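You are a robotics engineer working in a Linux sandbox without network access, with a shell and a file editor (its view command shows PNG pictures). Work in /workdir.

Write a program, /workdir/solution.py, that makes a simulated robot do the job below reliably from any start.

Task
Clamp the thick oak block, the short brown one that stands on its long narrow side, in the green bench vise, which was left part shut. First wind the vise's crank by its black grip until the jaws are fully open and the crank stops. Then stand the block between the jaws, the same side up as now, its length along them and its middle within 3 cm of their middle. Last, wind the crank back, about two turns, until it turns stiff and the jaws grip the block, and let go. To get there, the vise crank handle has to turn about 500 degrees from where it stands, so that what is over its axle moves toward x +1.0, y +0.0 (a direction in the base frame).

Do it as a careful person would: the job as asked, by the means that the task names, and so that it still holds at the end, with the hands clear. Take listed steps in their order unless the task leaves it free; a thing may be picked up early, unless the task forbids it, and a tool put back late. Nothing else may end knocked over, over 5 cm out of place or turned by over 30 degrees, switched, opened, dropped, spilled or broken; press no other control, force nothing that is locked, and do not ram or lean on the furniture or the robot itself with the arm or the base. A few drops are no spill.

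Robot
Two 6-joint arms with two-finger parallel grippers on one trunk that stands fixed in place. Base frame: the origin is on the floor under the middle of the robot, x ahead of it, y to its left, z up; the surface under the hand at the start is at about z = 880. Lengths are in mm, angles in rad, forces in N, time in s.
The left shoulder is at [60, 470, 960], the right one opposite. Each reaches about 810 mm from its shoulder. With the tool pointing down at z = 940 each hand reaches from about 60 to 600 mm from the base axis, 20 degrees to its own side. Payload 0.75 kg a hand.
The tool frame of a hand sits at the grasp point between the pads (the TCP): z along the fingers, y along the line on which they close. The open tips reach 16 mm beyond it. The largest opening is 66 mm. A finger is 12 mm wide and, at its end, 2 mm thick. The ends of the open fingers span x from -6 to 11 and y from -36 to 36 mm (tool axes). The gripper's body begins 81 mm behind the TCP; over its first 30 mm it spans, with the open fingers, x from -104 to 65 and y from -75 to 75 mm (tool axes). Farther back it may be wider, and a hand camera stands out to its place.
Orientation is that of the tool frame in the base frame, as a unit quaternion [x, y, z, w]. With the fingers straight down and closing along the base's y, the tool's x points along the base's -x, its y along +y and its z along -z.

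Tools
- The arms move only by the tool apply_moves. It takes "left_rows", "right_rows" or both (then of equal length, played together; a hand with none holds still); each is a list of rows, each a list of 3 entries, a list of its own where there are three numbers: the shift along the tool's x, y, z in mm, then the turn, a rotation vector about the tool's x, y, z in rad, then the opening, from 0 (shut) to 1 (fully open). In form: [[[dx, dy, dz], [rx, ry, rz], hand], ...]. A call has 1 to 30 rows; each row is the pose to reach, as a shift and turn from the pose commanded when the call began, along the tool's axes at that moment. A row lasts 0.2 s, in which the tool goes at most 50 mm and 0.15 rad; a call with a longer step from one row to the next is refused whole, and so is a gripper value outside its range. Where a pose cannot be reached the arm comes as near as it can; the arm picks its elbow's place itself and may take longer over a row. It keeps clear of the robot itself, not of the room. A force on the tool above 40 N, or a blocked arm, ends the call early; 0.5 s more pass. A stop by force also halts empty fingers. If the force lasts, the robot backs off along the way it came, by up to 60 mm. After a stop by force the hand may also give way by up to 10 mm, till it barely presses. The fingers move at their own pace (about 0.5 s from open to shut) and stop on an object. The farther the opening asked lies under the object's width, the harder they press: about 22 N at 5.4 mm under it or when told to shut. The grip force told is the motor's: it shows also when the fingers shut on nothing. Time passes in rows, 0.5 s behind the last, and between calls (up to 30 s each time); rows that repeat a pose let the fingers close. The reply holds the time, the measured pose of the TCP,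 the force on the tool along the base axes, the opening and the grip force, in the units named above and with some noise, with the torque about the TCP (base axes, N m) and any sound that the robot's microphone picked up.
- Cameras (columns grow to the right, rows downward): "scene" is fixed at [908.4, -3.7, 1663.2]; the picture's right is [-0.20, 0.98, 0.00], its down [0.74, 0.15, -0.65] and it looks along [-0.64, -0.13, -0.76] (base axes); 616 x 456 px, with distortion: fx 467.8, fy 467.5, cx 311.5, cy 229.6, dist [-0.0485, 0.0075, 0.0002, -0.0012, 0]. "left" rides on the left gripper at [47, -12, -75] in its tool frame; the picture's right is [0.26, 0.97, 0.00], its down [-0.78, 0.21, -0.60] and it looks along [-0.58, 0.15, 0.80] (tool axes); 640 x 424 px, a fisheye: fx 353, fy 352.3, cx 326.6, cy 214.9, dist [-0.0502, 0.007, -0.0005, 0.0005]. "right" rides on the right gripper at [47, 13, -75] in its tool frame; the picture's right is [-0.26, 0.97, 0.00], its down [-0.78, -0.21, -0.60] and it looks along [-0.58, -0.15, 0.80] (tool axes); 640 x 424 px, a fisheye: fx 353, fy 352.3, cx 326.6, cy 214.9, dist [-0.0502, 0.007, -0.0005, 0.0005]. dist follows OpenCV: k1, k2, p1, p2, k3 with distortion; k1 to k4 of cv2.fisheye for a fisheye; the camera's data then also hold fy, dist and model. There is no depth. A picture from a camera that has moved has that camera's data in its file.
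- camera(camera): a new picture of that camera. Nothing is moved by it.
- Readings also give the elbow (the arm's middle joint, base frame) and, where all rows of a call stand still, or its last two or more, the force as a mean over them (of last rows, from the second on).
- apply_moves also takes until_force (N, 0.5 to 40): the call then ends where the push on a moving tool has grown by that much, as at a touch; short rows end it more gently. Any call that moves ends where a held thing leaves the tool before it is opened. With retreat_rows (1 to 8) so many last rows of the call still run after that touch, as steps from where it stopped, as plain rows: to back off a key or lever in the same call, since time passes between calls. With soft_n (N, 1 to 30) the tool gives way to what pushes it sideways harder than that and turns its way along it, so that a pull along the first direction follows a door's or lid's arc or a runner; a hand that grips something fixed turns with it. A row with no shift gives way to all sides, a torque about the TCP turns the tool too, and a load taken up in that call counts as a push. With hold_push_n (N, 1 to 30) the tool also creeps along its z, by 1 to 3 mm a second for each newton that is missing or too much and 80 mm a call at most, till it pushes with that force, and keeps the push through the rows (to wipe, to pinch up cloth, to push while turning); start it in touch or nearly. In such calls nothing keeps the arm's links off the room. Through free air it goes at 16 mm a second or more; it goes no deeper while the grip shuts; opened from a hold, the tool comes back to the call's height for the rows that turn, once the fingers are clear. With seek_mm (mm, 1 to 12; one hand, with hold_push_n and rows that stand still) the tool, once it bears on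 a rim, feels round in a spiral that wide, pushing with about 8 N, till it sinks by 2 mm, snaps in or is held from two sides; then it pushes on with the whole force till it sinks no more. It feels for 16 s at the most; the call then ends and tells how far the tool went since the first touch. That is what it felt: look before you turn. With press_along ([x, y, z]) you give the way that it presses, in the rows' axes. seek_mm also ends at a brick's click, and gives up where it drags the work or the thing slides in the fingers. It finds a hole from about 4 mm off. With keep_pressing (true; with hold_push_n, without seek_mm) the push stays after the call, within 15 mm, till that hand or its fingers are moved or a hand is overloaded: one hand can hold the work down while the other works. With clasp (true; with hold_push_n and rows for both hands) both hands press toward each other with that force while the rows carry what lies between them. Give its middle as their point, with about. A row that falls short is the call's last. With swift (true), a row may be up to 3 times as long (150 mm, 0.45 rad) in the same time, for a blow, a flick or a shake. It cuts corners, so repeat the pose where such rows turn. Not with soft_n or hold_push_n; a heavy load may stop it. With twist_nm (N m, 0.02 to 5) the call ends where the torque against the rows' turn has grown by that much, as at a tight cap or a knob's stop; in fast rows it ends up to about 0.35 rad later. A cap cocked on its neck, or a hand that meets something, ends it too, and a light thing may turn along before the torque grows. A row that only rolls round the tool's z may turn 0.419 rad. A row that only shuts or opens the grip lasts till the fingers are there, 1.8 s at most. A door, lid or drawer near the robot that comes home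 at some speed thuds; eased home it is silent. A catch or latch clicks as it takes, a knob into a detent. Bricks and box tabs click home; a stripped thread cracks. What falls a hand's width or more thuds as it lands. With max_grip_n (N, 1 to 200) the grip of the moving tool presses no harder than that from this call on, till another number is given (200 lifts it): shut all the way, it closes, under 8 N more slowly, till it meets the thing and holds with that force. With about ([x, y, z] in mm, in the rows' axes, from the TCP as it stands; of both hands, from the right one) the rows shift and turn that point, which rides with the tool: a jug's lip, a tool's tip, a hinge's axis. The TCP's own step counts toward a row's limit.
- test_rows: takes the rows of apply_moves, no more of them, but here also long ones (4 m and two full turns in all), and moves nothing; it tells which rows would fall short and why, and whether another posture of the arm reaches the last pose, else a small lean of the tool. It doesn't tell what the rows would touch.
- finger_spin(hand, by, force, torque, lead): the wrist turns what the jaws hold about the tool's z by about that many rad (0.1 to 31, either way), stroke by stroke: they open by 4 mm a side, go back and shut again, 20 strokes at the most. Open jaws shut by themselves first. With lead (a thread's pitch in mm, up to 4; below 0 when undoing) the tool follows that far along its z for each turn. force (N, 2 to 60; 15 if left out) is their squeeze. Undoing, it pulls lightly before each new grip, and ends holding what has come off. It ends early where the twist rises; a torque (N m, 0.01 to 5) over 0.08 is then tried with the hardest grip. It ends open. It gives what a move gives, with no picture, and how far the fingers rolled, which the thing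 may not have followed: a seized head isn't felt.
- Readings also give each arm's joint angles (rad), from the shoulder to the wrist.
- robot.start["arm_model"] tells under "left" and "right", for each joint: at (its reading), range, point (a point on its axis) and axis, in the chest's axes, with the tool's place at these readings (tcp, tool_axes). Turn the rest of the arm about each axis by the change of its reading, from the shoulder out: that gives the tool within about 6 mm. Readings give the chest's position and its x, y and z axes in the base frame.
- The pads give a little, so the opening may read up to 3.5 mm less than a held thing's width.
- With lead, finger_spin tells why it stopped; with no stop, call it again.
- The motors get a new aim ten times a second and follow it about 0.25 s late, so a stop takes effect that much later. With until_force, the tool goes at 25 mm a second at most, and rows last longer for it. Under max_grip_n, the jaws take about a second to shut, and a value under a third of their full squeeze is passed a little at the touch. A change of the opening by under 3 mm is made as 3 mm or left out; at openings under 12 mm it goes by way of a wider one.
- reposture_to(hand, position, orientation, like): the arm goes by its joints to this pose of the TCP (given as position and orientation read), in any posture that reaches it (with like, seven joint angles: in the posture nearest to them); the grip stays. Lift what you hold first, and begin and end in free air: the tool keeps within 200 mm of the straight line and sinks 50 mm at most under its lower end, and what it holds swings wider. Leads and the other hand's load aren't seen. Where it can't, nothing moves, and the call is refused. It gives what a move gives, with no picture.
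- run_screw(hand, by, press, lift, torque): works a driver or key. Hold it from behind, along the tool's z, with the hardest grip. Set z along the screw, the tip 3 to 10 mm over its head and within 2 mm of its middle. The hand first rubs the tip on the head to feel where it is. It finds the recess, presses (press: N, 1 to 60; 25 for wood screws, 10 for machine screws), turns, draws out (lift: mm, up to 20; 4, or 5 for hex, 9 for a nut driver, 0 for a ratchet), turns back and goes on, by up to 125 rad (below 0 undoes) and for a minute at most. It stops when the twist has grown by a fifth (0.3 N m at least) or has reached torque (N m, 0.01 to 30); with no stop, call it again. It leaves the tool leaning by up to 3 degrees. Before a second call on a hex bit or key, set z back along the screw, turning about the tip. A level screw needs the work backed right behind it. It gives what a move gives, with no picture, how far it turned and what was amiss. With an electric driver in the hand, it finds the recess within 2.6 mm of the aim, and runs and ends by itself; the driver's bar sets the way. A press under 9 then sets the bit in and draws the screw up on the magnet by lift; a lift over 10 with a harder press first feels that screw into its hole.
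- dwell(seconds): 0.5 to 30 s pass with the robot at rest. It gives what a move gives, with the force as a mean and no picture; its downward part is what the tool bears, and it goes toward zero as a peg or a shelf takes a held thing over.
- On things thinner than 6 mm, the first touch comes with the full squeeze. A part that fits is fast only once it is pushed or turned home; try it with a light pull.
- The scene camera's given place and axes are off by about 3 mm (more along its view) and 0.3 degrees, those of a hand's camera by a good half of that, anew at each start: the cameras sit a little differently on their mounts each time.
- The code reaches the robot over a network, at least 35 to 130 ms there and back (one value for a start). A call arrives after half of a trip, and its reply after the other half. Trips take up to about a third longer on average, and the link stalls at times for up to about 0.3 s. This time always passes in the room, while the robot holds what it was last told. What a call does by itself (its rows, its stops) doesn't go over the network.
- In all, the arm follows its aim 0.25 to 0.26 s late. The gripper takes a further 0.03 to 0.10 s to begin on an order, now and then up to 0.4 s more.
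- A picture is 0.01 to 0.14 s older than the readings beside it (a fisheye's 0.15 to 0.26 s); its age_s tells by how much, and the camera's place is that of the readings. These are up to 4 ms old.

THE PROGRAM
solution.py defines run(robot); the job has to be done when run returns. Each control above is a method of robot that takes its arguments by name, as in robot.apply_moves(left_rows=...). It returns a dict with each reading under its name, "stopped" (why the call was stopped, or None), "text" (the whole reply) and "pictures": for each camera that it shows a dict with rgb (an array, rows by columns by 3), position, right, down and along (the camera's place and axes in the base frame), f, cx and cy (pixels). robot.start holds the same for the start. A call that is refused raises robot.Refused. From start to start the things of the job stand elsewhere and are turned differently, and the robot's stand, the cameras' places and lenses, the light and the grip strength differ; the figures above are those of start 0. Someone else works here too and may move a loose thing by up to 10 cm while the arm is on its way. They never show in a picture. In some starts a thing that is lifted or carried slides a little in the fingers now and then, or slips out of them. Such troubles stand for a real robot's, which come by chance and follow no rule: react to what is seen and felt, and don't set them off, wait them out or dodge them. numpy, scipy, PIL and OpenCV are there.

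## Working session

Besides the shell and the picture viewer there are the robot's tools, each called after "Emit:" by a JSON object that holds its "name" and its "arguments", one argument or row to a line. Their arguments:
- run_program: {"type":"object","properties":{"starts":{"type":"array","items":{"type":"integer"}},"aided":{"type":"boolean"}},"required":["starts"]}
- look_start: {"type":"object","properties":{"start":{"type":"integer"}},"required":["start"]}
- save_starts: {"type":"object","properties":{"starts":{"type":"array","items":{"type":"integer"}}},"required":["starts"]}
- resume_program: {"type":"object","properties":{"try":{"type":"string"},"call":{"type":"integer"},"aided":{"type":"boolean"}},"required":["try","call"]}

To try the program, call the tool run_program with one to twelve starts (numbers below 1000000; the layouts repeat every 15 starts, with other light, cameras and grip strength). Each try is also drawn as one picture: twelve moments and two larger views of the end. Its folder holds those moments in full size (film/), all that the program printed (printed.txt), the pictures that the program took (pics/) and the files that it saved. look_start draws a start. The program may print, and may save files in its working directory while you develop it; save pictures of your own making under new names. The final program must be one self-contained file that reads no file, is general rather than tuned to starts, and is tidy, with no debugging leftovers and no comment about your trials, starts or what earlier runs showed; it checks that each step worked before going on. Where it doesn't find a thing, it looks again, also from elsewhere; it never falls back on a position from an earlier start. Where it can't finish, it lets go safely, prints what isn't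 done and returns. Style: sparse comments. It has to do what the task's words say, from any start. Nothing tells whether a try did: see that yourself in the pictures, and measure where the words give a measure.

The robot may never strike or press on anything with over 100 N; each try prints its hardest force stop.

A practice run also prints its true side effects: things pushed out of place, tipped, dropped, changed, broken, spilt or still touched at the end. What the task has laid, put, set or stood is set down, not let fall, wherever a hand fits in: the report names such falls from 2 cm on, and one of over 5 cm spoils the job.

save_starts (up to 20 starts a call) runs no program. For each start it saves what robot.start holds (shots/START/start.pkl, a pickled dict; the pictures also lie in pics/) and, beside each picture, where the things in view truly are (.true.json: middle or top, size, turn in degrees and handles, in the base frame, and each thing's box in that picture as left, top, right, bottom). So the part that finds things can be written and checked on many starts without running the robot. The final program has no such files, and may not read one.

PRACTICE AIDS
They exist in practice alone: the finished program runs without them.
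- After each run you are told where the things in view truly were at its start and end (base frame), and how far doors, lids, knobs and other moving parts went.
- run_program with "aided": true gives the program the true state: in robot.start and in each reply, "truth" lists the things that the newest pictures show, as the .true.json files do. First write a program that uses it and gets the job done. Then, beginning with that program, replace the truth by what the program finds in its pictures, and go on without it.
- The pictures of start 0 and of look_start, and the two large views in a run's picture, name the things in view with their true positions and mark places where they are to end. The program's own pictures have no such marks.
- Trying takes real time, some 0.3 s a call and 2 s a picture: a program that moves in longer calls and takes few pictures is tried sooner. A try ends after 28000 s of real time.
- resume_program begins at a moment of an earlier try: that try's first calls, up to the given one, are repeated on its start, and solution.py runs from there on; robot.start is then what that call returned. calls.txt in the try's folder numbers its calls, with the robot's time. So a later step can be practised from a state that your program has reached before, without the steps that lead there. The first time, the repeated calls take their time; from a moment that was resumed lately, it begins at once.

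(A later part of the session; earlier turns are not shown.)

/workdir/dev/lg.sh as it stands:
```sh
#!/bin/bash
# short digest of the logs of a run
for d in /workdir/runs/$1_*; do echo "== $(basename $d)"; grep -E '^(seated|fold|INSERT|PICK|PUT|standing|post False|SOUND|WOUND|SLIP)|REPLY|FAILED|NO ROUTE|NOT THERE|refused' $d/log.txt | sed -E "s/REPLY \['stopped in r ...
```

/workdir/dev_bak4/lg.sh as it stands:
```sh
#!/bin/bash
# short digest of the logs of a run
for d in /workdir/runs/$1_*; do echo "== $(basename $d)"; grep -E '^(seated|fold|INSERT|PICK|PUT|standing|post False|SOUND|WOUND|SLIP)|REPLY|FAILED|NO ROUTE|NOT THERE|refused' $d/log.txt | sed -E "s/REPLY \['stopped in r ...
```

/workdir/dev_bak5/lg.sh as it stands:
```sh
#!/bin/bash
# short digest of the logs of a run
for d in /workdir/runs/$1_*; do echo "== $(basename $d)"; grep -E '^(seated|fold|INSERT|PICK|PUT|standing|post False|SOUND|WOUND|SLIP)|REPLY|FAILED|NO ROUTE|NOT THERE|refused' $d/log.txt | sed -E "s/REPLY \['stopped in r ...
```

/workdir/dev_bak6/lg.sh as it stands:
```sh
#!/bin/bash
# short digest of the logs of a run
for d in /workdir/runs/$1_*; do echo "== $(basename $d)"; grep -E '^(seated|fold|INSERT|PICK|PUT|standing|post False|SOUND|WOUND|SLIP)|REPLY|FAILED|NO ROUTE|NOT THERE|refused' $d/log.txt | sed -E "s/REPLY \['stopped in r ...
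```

Emit:
{"name": "run_program", "arguments": {
  "starts": [50,51,52,53,54,55,56,57,58,59,60,61]
}}

```text
start 50: the program ran to its end; ended at 491 s after 292 calls; force stops 2, the hardest at 40 N; side effects: none; picture: runs/030_start50/film.png
truly, at the start (base frame, mm): vise crank handle middle [358.0, -109.0, 925.0], turned to 500.0 degrees (shut 0.0, open 2880.0); oak corner block middle [674.0, -245.0, 922.0], turned 0.0 degrees; vise jaws top [370.0, -253.0, 960.0], turned 180.0 degrees; vise sliding jaw middle [370.0, -225.0, 960.0], slid to 8.3 (shut 0.0, open 48.0)
truly, at the end (base frame, mm): vise crank handle middle [363.0, -113.0, 958.0], turned to 740.0 degrees (shut 0.0, open 2880.0); oak corner block middle [370.0, -251.0, 1003.0], turned 0.0 degrees; vise sliding jaw middle [370.0, -229.0, 960.0], slid to 12.3 (shut 0.0, open 48.0); wood glue bottle middle [370.0, -720.0, 962.0], turned 160.0 degrees
truly, parts that move: vise crank handle turns from 0 (shut) to 2880 (open) degrees: 500 at the start, -0 to 740 on the way, 740 at the end; vise sliding jaw slides from 0 (shut) to 48 (open) mm: 8.3 at the start, 0 to 12.3 on the way, 12.3 at the end
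The block is clamped in the vise.

start 51: the program ran to its end; ended at 471 s after 285 calls; force stops 0; side effects: none; picture: runs/030_start51/film.png
truly, at the start (base frame, mm): vise crank handle middle [358.0, -59.0, 925.0], turned to 500.0 degrees (shut 0.0, open 2880.0); oak corner block middle [673.0, -257.0, 922.0], turned 0.0 degrees; vise jaws top [370.0, -203.0, 960.0], turned 180.0 degrees; vise sliding jaw middle [370.0, -175.0, 960.0], slid to 8.3 (shut 0.0, open 48.0)
truly, at the end (base frame, mm): vise crank handle middle [363.0, -63.0, 958.0], turned to 740.5 degrees (shut 0.0, open 2880.0); oak corner block middle [366.0, -201.0, 1003.0], turned 0.0 degrees; wood glue bottle middle [370.0, -670.0, 962.0], turned 160.0 degrees; vise sliding jaw middle [370.0, -179.0, 960.0], slid to 12.3 (shut 0.0, open 48.0); masking tape roll middle [310.0, -810.0, 898.0], turned 0.0 degrees
truly, parts that move: vise crank handle turns from 0 (shut) to 2880 (open) degrees: 500 at the start, -0 to 740.6 on the way, 740.5 at the end; vise sliding jaw slides from 0 (shut) to 48 (open) mm: 8.3 at the start, 0 to 12.3 on the way, 12.3 at the end
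The block is clamped in the vise.

start 52: the program ran to its end; ended at 496 s after 294 calls; force stops 3, the hardest at 40 N; side effects: none; picture: runs/030_start52/film.png
truly, at the start (base frame, mm): vise crank handle middle [358.0, -59.0, 925.0], turned to 500.0 degrees (shut 0.0, open 2880.0); oak corner block middle [602.0, -231.0, 922.0], turned 0.0 degrees; vise jaws top [370.0, -203.0, 960.0], turned 180.0 degrees; vise sliding jaw middle [370.0, -175.0, 960.0], slid to 8.3 (shut 0.0, open 48.0)
truly, at the end (base frame, mm): vise crank handle middle [363.0, -63.0, 958.0], turned to 740.5 degrees (shut 0.0, open 2880.0); oak corner block middle [367.0, -201.0, 1003.0], turned 0.0 degrees; wood glue bottle middle [370.0, -670.0, 962.0], turned 160.0 degrees; vise sliding jaw middle [370.0, -179.0, 960.0], slid to 12.3 (shut 0.0, open 48.0); masking tape roll middle [310.0, -810.0, 898.0], turned 0.0 degrees
truly, parts that move: vise crank handle turns from 0 (shut) to 2880 (open) degrees: 500 at the start, -0 to 740.5 on the way, 740.5 at the end; vise sliding jaw slides from 0 (shut) to 48 (open) mm: 8.3 at the start, 0 to 12.3 on the way, 12.3 at the end
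The block is clamped in the vise.

start 53: the program ran to its end; ended at 616 s after 370 calls; force stops 8, the hardest at 49 N; side effects: none; picture: runs/030_start53/film.png
truly, at the start (base frame, mm): vise crank handle middle [358.0, -159.0, 925.0], turned to 500.0 degrees (shut 0.0, open 2880.0); oak corner block middle [534.0, -333.0, 922.0], turned 0.0 degrees; vise jaws top [370.0, -303.0, 960.0], turned 180.0 degrees; vise sliding jaw middle [370.0, -275.0, 960.0], slid to 8.3 (shut 0.0, open 48.0); cedar shim middle [670.0, -460.0, 883.0], turned -2.0 degrees
truly, at the end (base frame, mm): vise crank handle middle [364.0, -163.0, 958.0], turned to 739.2 degrees (shut 0.0, open 2880.0); oak corner block middle [367.0, -301.0, 1003.0], turned 0.0 degrees; vise sliding jaw middle [370.0, -279.0, 960.0], slid to 12.3 (shut 0.0, open 48.0); wood glue bottle middle [370.0, -770.0, 962.0], turned 160.0 degrees
truly, parts that move: vise crank handle turns from 0 (shut) to 2880 (open) degrees: 500 at the start, 0 to 739.2 on the way, 739.2 at the end; vise sliding jaw slides from 0 (shut) to 48 (open) mm: 8.3 at the start, 0 to 12.3 on the way, 12.3 at the end
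The block is clamped in the vise.

start 54: the program ran to its end; ended at 495 s after 291 calls; force stops 1, the hardest at 40 N; side effects: none; picture: runs/030_start54/film.png
truly, at the start (base frame, mm): vise crank handle middle [358.0, -59.0, 925.0], turned to 500.0 degrees (shut 0.0, open 2880.0); oak corner block middle [638.0, -211.0, 922.0], turned 0.0 degrees; vise jaws top [370.0, -203.0, 960.0], turned 180.0 degrees; vise sliding jaw middle [370.0, -175.0, 960.0], slid to 8.3 (shut 0.0, open 48.0)
truly, at the end (base frame, mm): vise crank handle middle [364.0, -63.0, 958.0], turned to 739.9 degrees (shut 0.0, open 2880.0); oak corner block middle [369.0, -201.0, 1003.0], turned 0.0 degrees; wood glue bottle middle [370.0, -670.0, 962.0], turned 160.0 degrees; vise sliding jaw middle [370.0, -179.0, 960.0], slid to 12.3 (shut 0.0, open 48.0); masking tape roll middle [310.0, -810.0, 898.0], turned 0.0 degrees
truly, parts that move: vise crank handle turns from 0 (shut) to 2880 (open) degrees: 500 at the start, -0 to 739.9 on the way, 739.9 at the end; vise sliding jaw slides from 0 (shut) to 48 (open) mm: 8.3 at the start, 0 to 12.3 on the way, 12.3 at the end
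The block is clamped in the vise.

start 55: the program ran to its end; ended at 464 s after 278 calls; force stops 0; side effects: none; picture: runs/030_start55/film.png
truly, at the start (base frame, mm): vise crank handle middle [408.0, -9.0, 925.0], turned to 500.0 degrees (shut 0.0, open 2880.0); oak corner block middle [663.0, -176.0, 922.0], turned 0.0 degrees; vise jaws top [420.0, -153.0, 960.0], turned 180.0 degrees; vise sliding jaw middle [420.0, -125.0, 960.0], slid to 8.3 (shut 0.0, open 48.0)
truly, at the end (base frame, mm): vise crank handle middle [413.0, -13.0, 958.0], turned to 740.5 degrees (shut 0.0, open 2880.0); oak corner block middle [422.0, -151.0, 1003.0], turned 0.0 degrees; wood glue bottle middle [420.0, -620.0, 962.0], turned 160.0 degrees; masking tape roll middle [360.0, -760.0, 898.0], turned 0.0 degrees; vise sliding jaw middle [420.0, -129.0, 960.0], slid to 12.3 (shut 0.0, open 48.0)
truly, parts that move: vise crank handle turns from 0 (shut) to 2880 (open) degrees: 500 at the start, -0 to 740.5 on the way, 740.5 at the end; vise sliding jaw slides from 0 (shut) to 48 (open) mm: 8.3 at the start, 0 to 12.3 on the way, 12.3 at the end
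The block is clamped in the vise.

start 56: the program ran to its end; ended at 470 s after 279 calls; force stops 0; side effects: none; picture: runs/030_start56/film.png
truly, at the start (base frame, mm): vise crank handle middle [295.0, 211.0, 925.0], turned to 500.0 degrees (shut 0.0, open 2880.0); oak corner block middle [602.0, 257.0, 922.0], turned 45.0 degrees; vise sliding jaw middle [385.0, 138.0, 960.0], slid to 8.3 (shut 0.0, open 48.0)
truly, at the end (base frame, mm): vise crank handle middle [301.0, 212.0, 958.0], turned to 742.6 degrees (shut 0.0, open 2880.0); oak corner block middle [403.0, 118.0, 1003.0], turned 45.0 degrees; vise sliding jaw middle [388.0, 135.0, 960.0], slid to 12.4 (shut 0.0, open 48.0)
truly, parts that move: vise crank handle turns from 0 (shut) to 2880 (open) degrees: 500 at the start, -0 to 742.6 on the way, 742.6 at the end; vise sliding jaw slides from 0 (shut) to 48 (open) mm: 8.3 at the start, 0 to 12.4 on the way, 12.4 at the end
The block is clamped in the vise.

start 57: the program ran to its end; ended at 518 s after 310 calls; force stops 2, the hardest at 40 N; side effects: none; picture: runs/030_start57/film.png
truly, at the start (base frame, mm): vise crank handle middle [408.0, -59.0, 925.0], turned to 500.0 degrees (shut 0.0, open 2880.0); oak corner block middle [664.0, -274.0, 922.0], turned 0.0 degrees; vise jaws top [420.0, -203.0, 960.0], turned 180.0 degrees; vise sliding jaw middle [420.0, -175.0, 960.0], slid to 8.3 (shut 0.0, open 48.0)
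truly, at the end (base frame, mm): vise crank handle middle [413.0, -63.0, 958.0], turned to 740.8 degrees (shut 0.0, open 2880.0); oak corner block middle [419.0, -201.0, 1003.0], turned 0.0 degrees; wood glue bottle middle [420.0, -670.0, 962.0], turned 160.0 degrees; vise sliding jaw middle [420.0, -179.0, 960.0], slid to 12.3 (shut 0.0, open 48.0); masking tape roll middle [360.0, -810.0, 898.0], turned 0.0 degrees
truly, parts that move: vise crank handle turns from 0 (shut) to 2880 (open) degrees: 500 at the start, -0 to 740.8 on the way, 740.8 at the end; vise sliding jaw slides from 0 (shut) to 48 (open) mm: 8.3 at the start, 0 to 12.3 on the way, 12.3 at the end
The block is clamped in the vise.

start 58: the program ran to its end; ended at 468 s after 271 calls; force stops 1, the hardest at 40 N; side effects: none; picture: runs/030_start58/film.png
truly, at the start (base frame, mm): vise crank handle middle [358.0, -59.0, 925.0], turned to 500.0 degrees (shut 0.0, open 2880.0); oak corner block middle [714.0, -218.0, 922.0], turned 0.0 degrees; vise jaws top [370.0, -203.0, 960.0], turned 180.0 degrees; vise sliding jaw middle [370.0, -175.0, 960.0], slid to 8.3 (shut 0.0, open 48.0)
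truly, at the end (base frame, mm): vise crank handle middle [364.0, -63.0, 958.0], turned to 739.9 degrees (shut 0.0, open 2880.0); oak corner block middle [370.0, -201.0, 1003.0], turned 0.0 degrees; wood glue bottle middle [370.0, -670.0, 962.0], turned 160.0 degrees; vise sliding jaw middle [370.0, -179.0, 960.0], slid to 12.3 (shut 0.0, open 48.0); masking tape roll middle [310.0, -810.0, 898.0], turned 0.0 degrees
truly, parts that move: vise crank handle turns from 0 (shut) to 2880 (open) degrees: 500 at the start, -0 to 739.9 on the way, 739.9 at the end; vise sliding jaw slides from 0 (shut) to 48 (open) mm: 8.3 at the start, 0 to 12.3 on the way, 12.3 at the end
The block is clamped in the vise.

start 59: the program ran to its end; ended at 476 s after 279 calls; force stops 0; side effects: none; picture: runs/030_start59/film.png
truly, at the start (base frame, mm): vise crank handle middle [366.0, 211.0, 925.0], turned to 500.0 degrees (shut 0.0, open 2880.0); oak corner block middle [668.0, 282.0, 922.0], turned 45.0 degrees; vise jaws top [476.0, 118.0, 960.0], turned -135.0 degrees; vise sliding jaw middle [456.0, 138.0, 960.0], slid to 8.3 (shut 0.0, open 48.0)
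truly, at the end (base frame, mm): vise crank handle middle [372.0, 212.0, 958.0], turned to 742.4 degrees (shut 0.0, open 2880.0); oak corner block middle [471.0, 116.0, 1003.0], turned 45.0 degrees; vise sliding jaw middle [459.0, 135.0, 960.0], slid to 12.4 (shut 0.0, open 48.0)
truly, parts that move: vise crank handle turns from 0 (shut) to 2880 (open) degrees: 500 at the start, -0 to 742.6 on the way, 742.4 at the end; vise sliding jaw slides from 0 (shut) to 48 (open) mm: 8.3 at the start, 0 to 12.4 on the way, 12.4 at the end
The block is clamped in the vise.

start 60: the program ran to its end; ended at 467 s after 282 calls; force stops 1, the hardest at 40 N; side effects: none; picture: runs/030_start60/film.png
truly, at the start (base frame, mm): vise crank handle middle [358.0, -59.0, 925.0], turned to 500.0 degrees (shut 0.0, open 2880.0); oak corner block middle [605.0, -222.0, 922.0], turned 0.0 degrees; vise jaws top [370.0, -203.0, 960.0], turned 180.0 degrees; vise sliding jaw middle [370.0, -175.0, 960.0], slid to 8.3 (shut 0.0, open 48.0)
truly, at the end (base frame, mm): vise crank handle middle [363.0, -63.0, 958.0], turned to 740.1 degrees (shut 0.0, open 2880.0); oak corner block middle [369.0, -201.0, 1003.0], turned 0.0 degrees; wood glue bottle middle [370.0, -670.0, 962.0], turned 160.0 degrees; vise sliding jaw middle [370.0, -179.0, 960.0], slid to 12.3 (shut 0.0, open 48.0); masking tape roll middle [310.0, -810.0, 898.0], turned 0.0 degrees
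truly, parts that move: vise crank handle turns from 0 (shut) to 2880 (open) degrees: 500 at the start, -0 to 740.1 on the way, 740.1 at the end; vise sliding jaw slides from 0 (shut) to 48 (open) mm: 8.3 at the start, 0 to 12.3 on the way, 12.3 at the end
The block is clamped in the vise.

start 61: the program ran to its end; ended at 492 s after 290 calls; force stops 0; side effects: none; picture: runs/030_start61/film.png
truly, at the start (base frame, mm): vise crank handle middle [295.0, 211.0, 925.0], turned to 500.0 degrees (shut 0.0, open 2880.0); oak corner block middle [670.0, 298.0, 922.0], turned 45.0 degrees; vise sliding jaw middle [385.0, 138.0, 960.0], slid to 8.3 (shut 0.0, open 48.0)
truly, at the end (base frame, mm): vise crank handle middle [301.0, 212.0, 958.0], turned to 742.6 degrees (shut 0.0, open 2880.0); oak corner block middle [403.0, 118.0, 1003.0], turned 45.0 degrees; vise sliding jaw middle [388.0, 135.0, 960.0], slid to 12.4 (shut 0.0, open 48.0)
truly, parts that move: vise crank handle turns from 0 (shut) to 2880 (open) degrees: 500 at the start, -0 to 742.6 on the way, 742.6 at the end; vise sliding jaw slides from 0 (shut) to 48 (open) mm: 8.3 at the start, 0 to 12.4 on the way, 12.4 at the end
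The block is clamped in the vise.
```

```bash
cd /workdir/dev; ./lg.sh 030
```

```text
== 030_start50
WOUND -0.06|seated [ 1.6  0.6 -0.2]|standing left 0.46 108 [-1.5  1.5 -0.4]|left STOP at 40 N |left STOP at 40 N |WOUND 739.66|standing left 0.37 69 [-0.6  1.7  0.4]|
== 030_start51
WOUND 0.04|seated [-2.4 -4.5  1.4]|standing left 0.54 102 [ 2.1  6.3 -1.2]|WOUND 740.16|standing left 0.48 63 [4.9 4.3 1.5]|
== 030_start52
left STOP at 40 N |WOUND 0.02|seated [-1.7 -1.8 -0.1]|right STOP at 40 N |right STOP at 40 N |standing left 0.51 131 [ 1.4  3.5 -0.5]|WOUND 739.89|standing left 0.4 69 [1.4 3.9 0.4]|
== 030_start53
left STOP at 49 N |  TAKE FAILED (70, (-1.4701071636056726)) 65.9|  TAKE FAILED (70, (-1.8966682858913302)) 65.9|left STOP at 40 N |WOUND 0.15|seated [-1.7 -4.1  0.2]|standing left 0.54 121 [ 0.4  4.8 -1.6]|left STOP at 40 N |left STOP at 40 N |left STOP at 40 N |left STOP at 40 N |left STOP at 40 N |left STOP at 40 N |WOUND 739.19|standing left 0.51 61 [2.9 6.3 0.8]|
== 030_start54
WOUND 0.01|seated [-0.5  0.1  0.3]|standing left 0.5 101 [-1.6  1.7 -1. ]|left STOP at 40 N |WOUND 740.06|standing left 0.46 70 [0.7 5.2 0.6]|
== 030_start55
WOUND -0.11|seated [1.5 1.1 0.4]|standing left 0.49 107 [-1.6  0.1  0.6]|WOUND 741.03|standing left 0.35 63 [-3.3  0.9  0. ]|
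== 030_start56
WOUND -0.01|seated [-4.9  2.5  3.5]|standing right 0.55 100 [ 0.9 -4.7 -0.3]|WOUND 742.37|standing left 0.54 81 [ 1.7  7.2 -0. ]|
== 030_start57
WOUND 0.21|seated [ 0.4 -3.   0.4]|standing left 0.47 108 [0.6 3.  0.8]|left STOP at 40 N |left STOP at 40 N |WOUND 740.98|standing left 0.62 62 [0.6 5.9 1. ]|
== 030_start58
left STOP at 40 N |WOUND 0.09|seated [ 0.9 -0.5 -0.3]|standing left 0.61 117 [-0.6  1.5 -0.4]|WOUND 739.93|standing left 0.42 68 [-1.6  2.5  0.2]|
== 030_start59
WOUND 0.78|fold [ 0.5  0.8  0.9 -0.9  1.4  1.5] [-30.7  15.6  33.4] [12.4 -9.1  0.3]|seated [-4.1 -0.6  0.9]|standing right 0.51 108 [ 3.6 -2.  -1.1]|WOUND 742.4|standing left 0.52 83 [ 3.6  9.2 -0.6]|
== 030_start60
WOUND 0.46|seated [-0.1 -0.7  0. ]|standing left 0.52 128 [-0.6  1.6 -0.8]|left STOP at 40 N |WOUND 740.01|standing left 0.43 71 [-0.2  5.6  1.5]|
== 030_start61
WOUND -0.31|fold [ 0.5  0.7  0.8 -0.9  1.3  1.4] [-21.4  12.3  46.2] [ 25.1 -14.2  -0.3]|seated [-2.7  3.1  2.9]|standing right 0.5 105 [ 0.1 -2.9 -0.6]|WOUND 742.65|standing left 0.49 101 [1.6 6.9 0.6]|
```

```bash
cd /workdir/runs/030_start53; grep -n -B12 -A22 'at 49 N' log.txt | cut -c1-230 | sed 's/np.float64//g'; echo ......; grep -n -B3 -A2 'REPLY' log.txt | tail -50 | cut -c1-200
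```

```text
10-    sent 422 done 431.2 lead 9.2 push 10 F 11 [ -0.8   2.5 -10.3] 15.8 [ -7.1   0.1 -42.4] 32.0 [-3.   0.6  1.1] None
11-    sent 402 done 404.5 lead 2.5 push 10 F 17 [-9.6 12.9 -5.2] 16.0 [ -4.    0.2 -31.2] 32.0 [-3.1  0.6  3. ] None
12-    sent 382 done 383.1 lead 1.1 push 14 F 21 [-13.7  16.1  -2.9] 15.0 [ -1.8   0.6 -28.4] 32.0 [-2.4  0.9  5.1] None
13-  sight 3 m 0.53 n 180 grip 25.69 ang 393.0 (was 383.1) true None err [18.9 -3.8 -3.8] [0.6 1.1 2.1]
14-  take 393.03 80 -98.05 off [-0.5 -0.4 -0.9] [ 1.   0.6  1.6 -0.5 -0.7 -1.3]
15-    sent 373 done 379.8 lead 6.8 push 8 F 18 [-10.2  14.    3. ] 16.7 [-8.3 -2.  -4.7] 2.16 [ 0.5 -1.3 -1.4] None
16-    sent 353 done 355.4 lead 2.4 push 11 F 18 [-10.4  14.2   5.5] 16.5 [-3.8 -0.1 -1.1] 1.91 [-0.  -1.  -0.4] None
17-    sent 333 done 335.2 lead 2.2 push 14 F 19 [-12.6  12.5   6.2] 16.3 [-2.6 -0.1 -0. ] 0.88 [ 0.  -0.8  0.1] None
18-    sent 313 done 313.9 lead 0.8 push 12 F 15 [-10.8   8.8   6.1] 16.3 [-0.8  0.1 -0.2] 0.22 [ 0.  -0.5  0. ] None
19-    sent 293 done 292.2 lead -0.8 push 11 F 18 [-12.8  10.4   6.8] 16.0 [-0.7  0.3 -1.8] 1.08 [-0.8 -0.1 -0.3] None
20-    sent 280 done 279.2 lead -0.7 push 9 F 20 [-14.   12.4   6.4] 16.0 [-1.6 -0.1 -2.2] 1.89 [-1.8 -0.2 -0.3] None
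21-  sight 4 m 0.38 n 254 grip 22.72 ang 288.7 (was 279.2) true None err [17.4 -2.2 -0.5] [ 0.4 -0.7  1.4]
22:left REPLY ['stopped in row 4 (left hand): the force on the tool passed its limit at 49 N (the readings are from after the stop); the commanded pose is now the measured one']
23-  TAKE FAILED (70, (-1.4701071636056726)) 65.9
24-  sight 5 m 0.49 n 177 grip 23.49 ang 310.9 (was 288.7) true None err [22.5 -4.6 -4.7] [0.8 1.5 1.5]
25-  TAKE FAILED (70, (-1.8966682858913302)) 65.9
26-  sight 6 m 0.54 n 180 grip 25.13 ang 311.1 (was 310.9) true None err [23.2 -5.4 -1.9] [0.4 1.3 1.8]
27-  sight 7 m 0.41 n 207 grip 19.68 ang 311.3 (was 311.1) true None err [19.7 -3.3 -2.3] [-0.2  1.8  1.9]
28-  take 311.34 80 -55.87 off [-0.5 -1.2 -0.7] [ 0.8  0.8  1.2 -1.1 -0.6  0. ]
29-    sent 291 done 296.9 lead 5.6 push 9 F 20 [-14.6  12.7   3.4] 19.4 [-3.4 -0.2  7. ] -5.68 [-0.2 -0.1 -0.1] None
30-    sent 271 done 275.4 lead 4.0 push 7 F 19 [-14.2  11.5   5.8] 19.4 [-1.5  0.4 11.3] -8.0 [-1.   0.2 -0.1] None
31-    sent 251 done 254.0 lead 2.7 push 3 F 21 [-14.7  13.    8. ] 19.2 [ 0.1  0.2 12.3] -8.0 [-1.5  0.2  0.5] None
32-    sent 231 done 233.8 lead 2.5 push 1 F 13 [-6.8  8.3  6.9] 19.2 [ 1.8 -0.1 11.7] -8.0 [-1.2  0.1  1. ] None
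33-    sent 211 done 214.1 lead 2.8 push 4 F 5 [ 2.1 -0.9  4.6] 19.4 [ 3.6 -0.3 10.6] -8.0 [-0.6 -0.1  1.1] None
34-    sent 195 done 198.0 lead 2.5 push 0 F 6 [-1.1  2.3  5.1] 19.4 [ 3.8 -0.5  9.1] -8.0 [-0.2 -0.5  0.8] None
35-  sight 8 m 0.40 n 246 grip 29.44 ang 199.6 (was 198.0) true None err [17.6 -3.5 -4.1] [-0.3  1.3  2.2]
36-  take 199.64 70 -33.01 off [-0.3  0.8  1.8] [ 0.9  0.9  1.4 -0.9 -0.6  0.1]
37-    sent 180 done 181.8 lead 2.2 push 5 F 9 [ 5.3 -7.2 -0.1] 19.2 [ 3.1 -0.3  0.1] 0.01 [ 0.  -0.3  0.1] None
38-    sent 160 done 161.9 lead 2.2 push 6 F 14 [  7.  -11.8  -0.2] 19.2 [ 3.1 -0.3 -0.7] 0.86 [ 0.1 -0.4  0.3] None
39-    sent 140 done 142.7 lead 3.1 push 10 F 18 [  9.5 -14.   -4.8] 19.2 [ 3.4 -0.3 -3.7] 3.05 [ 0.1 -0.6  0.1] None
40-    sent 120 done 123.2 lead 3.6 push 10 F 19 [  9.4 -15.5  -6. ] 19.2 [ 2.1 -0.4 -7.6] 6.47 [-0.2 -0.7 -0.1] None
41-    sent 100 done 104.6 lead 5.0 push 6 F 10 [ 1.  -8.  -6.4] 18.4 [ -0.5   0.1 -13.6] 11.9 [-1.4 -0.4 -0.4] None
42-    sent 80 done 87.6 lead 8.0 push 8 F 10 [-0.7 -5.  -8.2] 18.2 [ -3.4  -0.4 -22.3] 20.67 [-2.4 -0.4  0.1] None
43-  sight 9 m 0.55 n 182 grip 22.04 ang 93.0 (was 87.6) true None err [17.6 -4.6 -5.2] [0.7 1.6 2. ]
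44-  take 92.95 80 -57.61 off [-1.9 -0.8  0.6] [ 1.1  0.6  1.7 -0.5 -0.7 -0.6]
......
19-    sent 293 done 292.2 lead -0.8 push 11 F 18 [-12.8  10.4   6.8] 16.0 [-0.7  0.3 -1.8] 1.08 [-0.8 -0.1 -0.3] None
20-    sent 280 done 279.2 lead -0.7 push 9 F 20 [-14.   12.4   6.4] 16.0 [-1.6 -0.1 -2.2] 1.89 [-1.8 -0.2 -0.3] None
21-  sight 4 m 0.38 n 254 grip 22.72 ang 288.7 (was 279.2) true None err [17.4 -2.2 -0.5] [ 0.4 -0.7  1.4]
22:left REPLY ['stopped in row 4 (left hand): the force on the tool passed its limit at 49 N (the readings are from after the stop); the commanded pose is now the measured one']
23-  TAKE FAILED (70, np.float64(-1.4701071636056726)) 65.9
24-  sight 5 m 0.49 n 177 grip 23.49 ang 310.9 (was 288.7) true None err [22.5 -4.6 -4.7] [0.8 1.5 1.5]
--
64-    sent -3 done 3.3 lead 6.1 push 17 F 24 [-16.7  17.   -1.7] 19.6 [-8.5  0.   0.5] 0.0 [-0.1  0.   2.3] None
65-    sent -6 done 0.4 lead 6.2 push 17 F 23 [-17.2  15.3  -0.7] 19.6 [-8.7 -0.1  0.9] 0.0 [ 0.  -0.   2.4] None
66-    sent -9 done 0.2 lead 8.9 push 22 F 33 [-22.3  24.   -0.9] 19.6 [-12.7  -0.6   1.4] 0.0 [ 0.  -0.5  2.4] None
67:left REPLY ['stopped in row 2 (left hand): the force on the tool passed its limit at 40 N (the readings are from after the stop); the commanded pose is now the measured one']
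68-    sent -12 done 0.2 lead 11.9 push -5 F 7 [ 5.  -2.9  3. ] 19.6 [0. 0. 0.] 0.0 [ 0.  -0.9  2.5] None
69-  sight 11 m 0.62 n 151 grip 23.62 ang 0.2 (was 0.2) true None err [17.9 -5.1 -0.3] [-0.3  1.1  2.3]
--
137-  take 216.99 70 -1.64 off [ 0.3 -0.4 -1.2] [ 0.8  0.9  1.2 -1.4 -0.7  1.1]
138-    sent 237 done 222.9 lead 14.1 push -2 F 4 [ 3.3 -2.  -0.6] 16.0 [ -9.4  -2.4 -19.6] 12.35 [ 2.7 -1.4 -2.9] None
139-    sent 257 done 239.9 lead 17.1 push 1 F 14 [ 8.6 -9.  -6.1] 15.8 [ -6.8  -0.8 -35.2] 30.57 [ 3.6 -1.2 -2.1] None
140:left REPLY ['stopped in row 8 (left hand): the force on the tool passed its limit at 40 N (the readings are from after the stop); the commanded pose is now the measured one']
141-    sent 277 done 258.2 lead 18.7 push 1 F 3 [ 0.5 -2.  -1.6] 16.0 [0. 0. 0.] 32.0 [ 3.1 -0.8 -0.7] None
142-  sight 30 m 0.42 n 196 grip 21.82 ang 260.6 (was 258.2) true None err [17.7 -4.8 -2.4] [0.3 1.7 0.8]
143-  sight 31 m 0.48 n 182 grip 21.49 ang 259.9 (was 260.6) true None err [18.7 -5.7 -0.1] [-0.2  0.8  1.3]
144-  take 259.89 70 -35.55 off [ 0.4 -0.3  0.1] [ 0.8  0.9  1.2 -1.3 -0.5  0.5]
145-    sent 280 done 261.8 lead 18.1 push 9 F 31 [ 18.4 -22.2 -11.6] 17.5 [  1.9   0.8 -25.8] 20.18 [ 1.5  0.6 -0.4] None
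146:left REPLY ['stopped in row 3 (left hand): the force on the tool passed its limit at 40 N (the readings are from after the stop); the commanded pose is now the measured one']
147-    sent 300 done 265.3 lead 34.6 push 1 F 4 [-3.5  2.  -0.4] 17.5 [0. 0. 0.] 32.0 [ 1.4  0.9 -0.3] None
148-  sight 32 m 0.48 n 175 grip 22.71 ang 270.6 (was 265.3) true None err [18.3 -4.8  0. ] [-0.1  0.3  1.8]
149-  sight 33 m 0.39 n 257 grip 30.13 ang 270.9 (was 270.6) true None err [17.9 -4.7  0.7] [-0.4  0.5  1.8]
150-  take 270.87 80 -0.58 off [ 0.1 -0.2 -0.3] [ 0.8  0.9  1.  -1.4 -0.8  1.2]
151-    sent 291 done 274.6 lead 16.2 push 11 F 39 [ 26.3 -27.1  -8.5] 18.4 [  5.5   0.9 -22.1] 17.67 [ 0.4  0.6 -0. ] None
152:left REPLY ['stopped in row 2 (left hand): the force on the tool passed its limit at 40 N (the readings are from after the stop); the commanded pose is now the measured one']
153-    sent 311 done 283.5 lead 27.4 push -9 F 19 [-13.4  12.2   5.5] 18.1 [0. 0. 0.] 32.0 [0.4 0.7 0.1] None
154-  sight 34 m 0.39 n 215 grip 28.64 ang 288.7 (was 283.5) true None err [18.6 -5.6  0.4] [-0.3  0.9  1.1]
155-  sight 35 m 0.52 n 143 grip 22.20 ang 288.1 (was 288.7) true None err [17.4 -6.9  2.1] [-0.4  0.6  1.8]
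156-  take 288.09 80 26.3 off [ 0.  -0.5 -0. ] [ 0.8  0.9  0.9 -1.5 -0.9  1.7]
157:left REPLY ['stopped in row 6 (left hand): the force on the tool passed its limit at 40 N (the readings are from after the stop); the commanded pose is now the measured one']
158-    sent 308 done 287.1 lead 21.0 push -3 F 8 [-7.4  3.5  0.5] 16.5 [0. 0. 0.] 20.53 [-1.1  1.4 -0.4] None
159-  sight 36 m 0.55 n 145 grip 23.87 ang 292.5 (was 287.1) true None err [17.7 -6.6  2.5] [-0.4  0.5  1.8]
--
184-  sight 40 m 0.43 n 218 grip 22.72 ang 622.9 (was 625.6) true None err [18.4 -4.2 -1.8] [0.3 1.5 1. ]
185-  take 622.93 70 -40.61 off [-0.8 -1.  -0.3] [ 0.8  0.9  1.2 -1.3 -0.5  0.4]
186-    sent 643 done 625.3 lead 17.6 push 10 F 33 [ 18.8 -24.1 -12.5] 18.1 [  2.5   0.6 -24.7] 19.43 [ 1.   0.3 -0.3] None
187:left REPLY ['stopped in row 2 (left hand): the force on the tool passed its limit at 40 N (the readings are from after the stop); the commanded pose is now the measured one']
188-    sent 663 done 629.7 lead 33.2 push -0 F 4 [-0.7 -4.3  0.2] 18.2 [0. 0. 0.] 32.0 [ 1.1  0.9 -0.2] None
189-  sight 41 m 0.46 n 175 grip 22.32 ang 629.6 (was 629.7) true None err [18.3 -5.1  0.3] [0.  0.1 1.7]
190-  sight 42 m 0.38 n 206 grip 21.09 ang 630.2 (was 629.6) true None err [18.7 -6.1  0.9] [-0.6 -0.1  1.6]
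191-  take 630.19 80 -14.62 off [ 0.8 -0.3 -0.9] [ 0.8  0.9  1.  -1.4 -0.7  0.9]
192:left REPLY ['stopped in row 6 (left hand): the force on the tool passed its limit at 40 N (the readings are from after the stop); the commanded pose is now the measured one']
193-    sent 650 done 631.0 lead 19.2 push -1 F 3 [-2.  -1.9  1.3] 16.9 [0. 0. 0.] 21.26 [1.3 0.6 0. ] None
194-  sight 43 m 0.35 n 194 grip 19.52 ang 640.5 (was 631.0) true None err [18.  -6.4  3.7] [ 0.2 -1.9  0.3]
```

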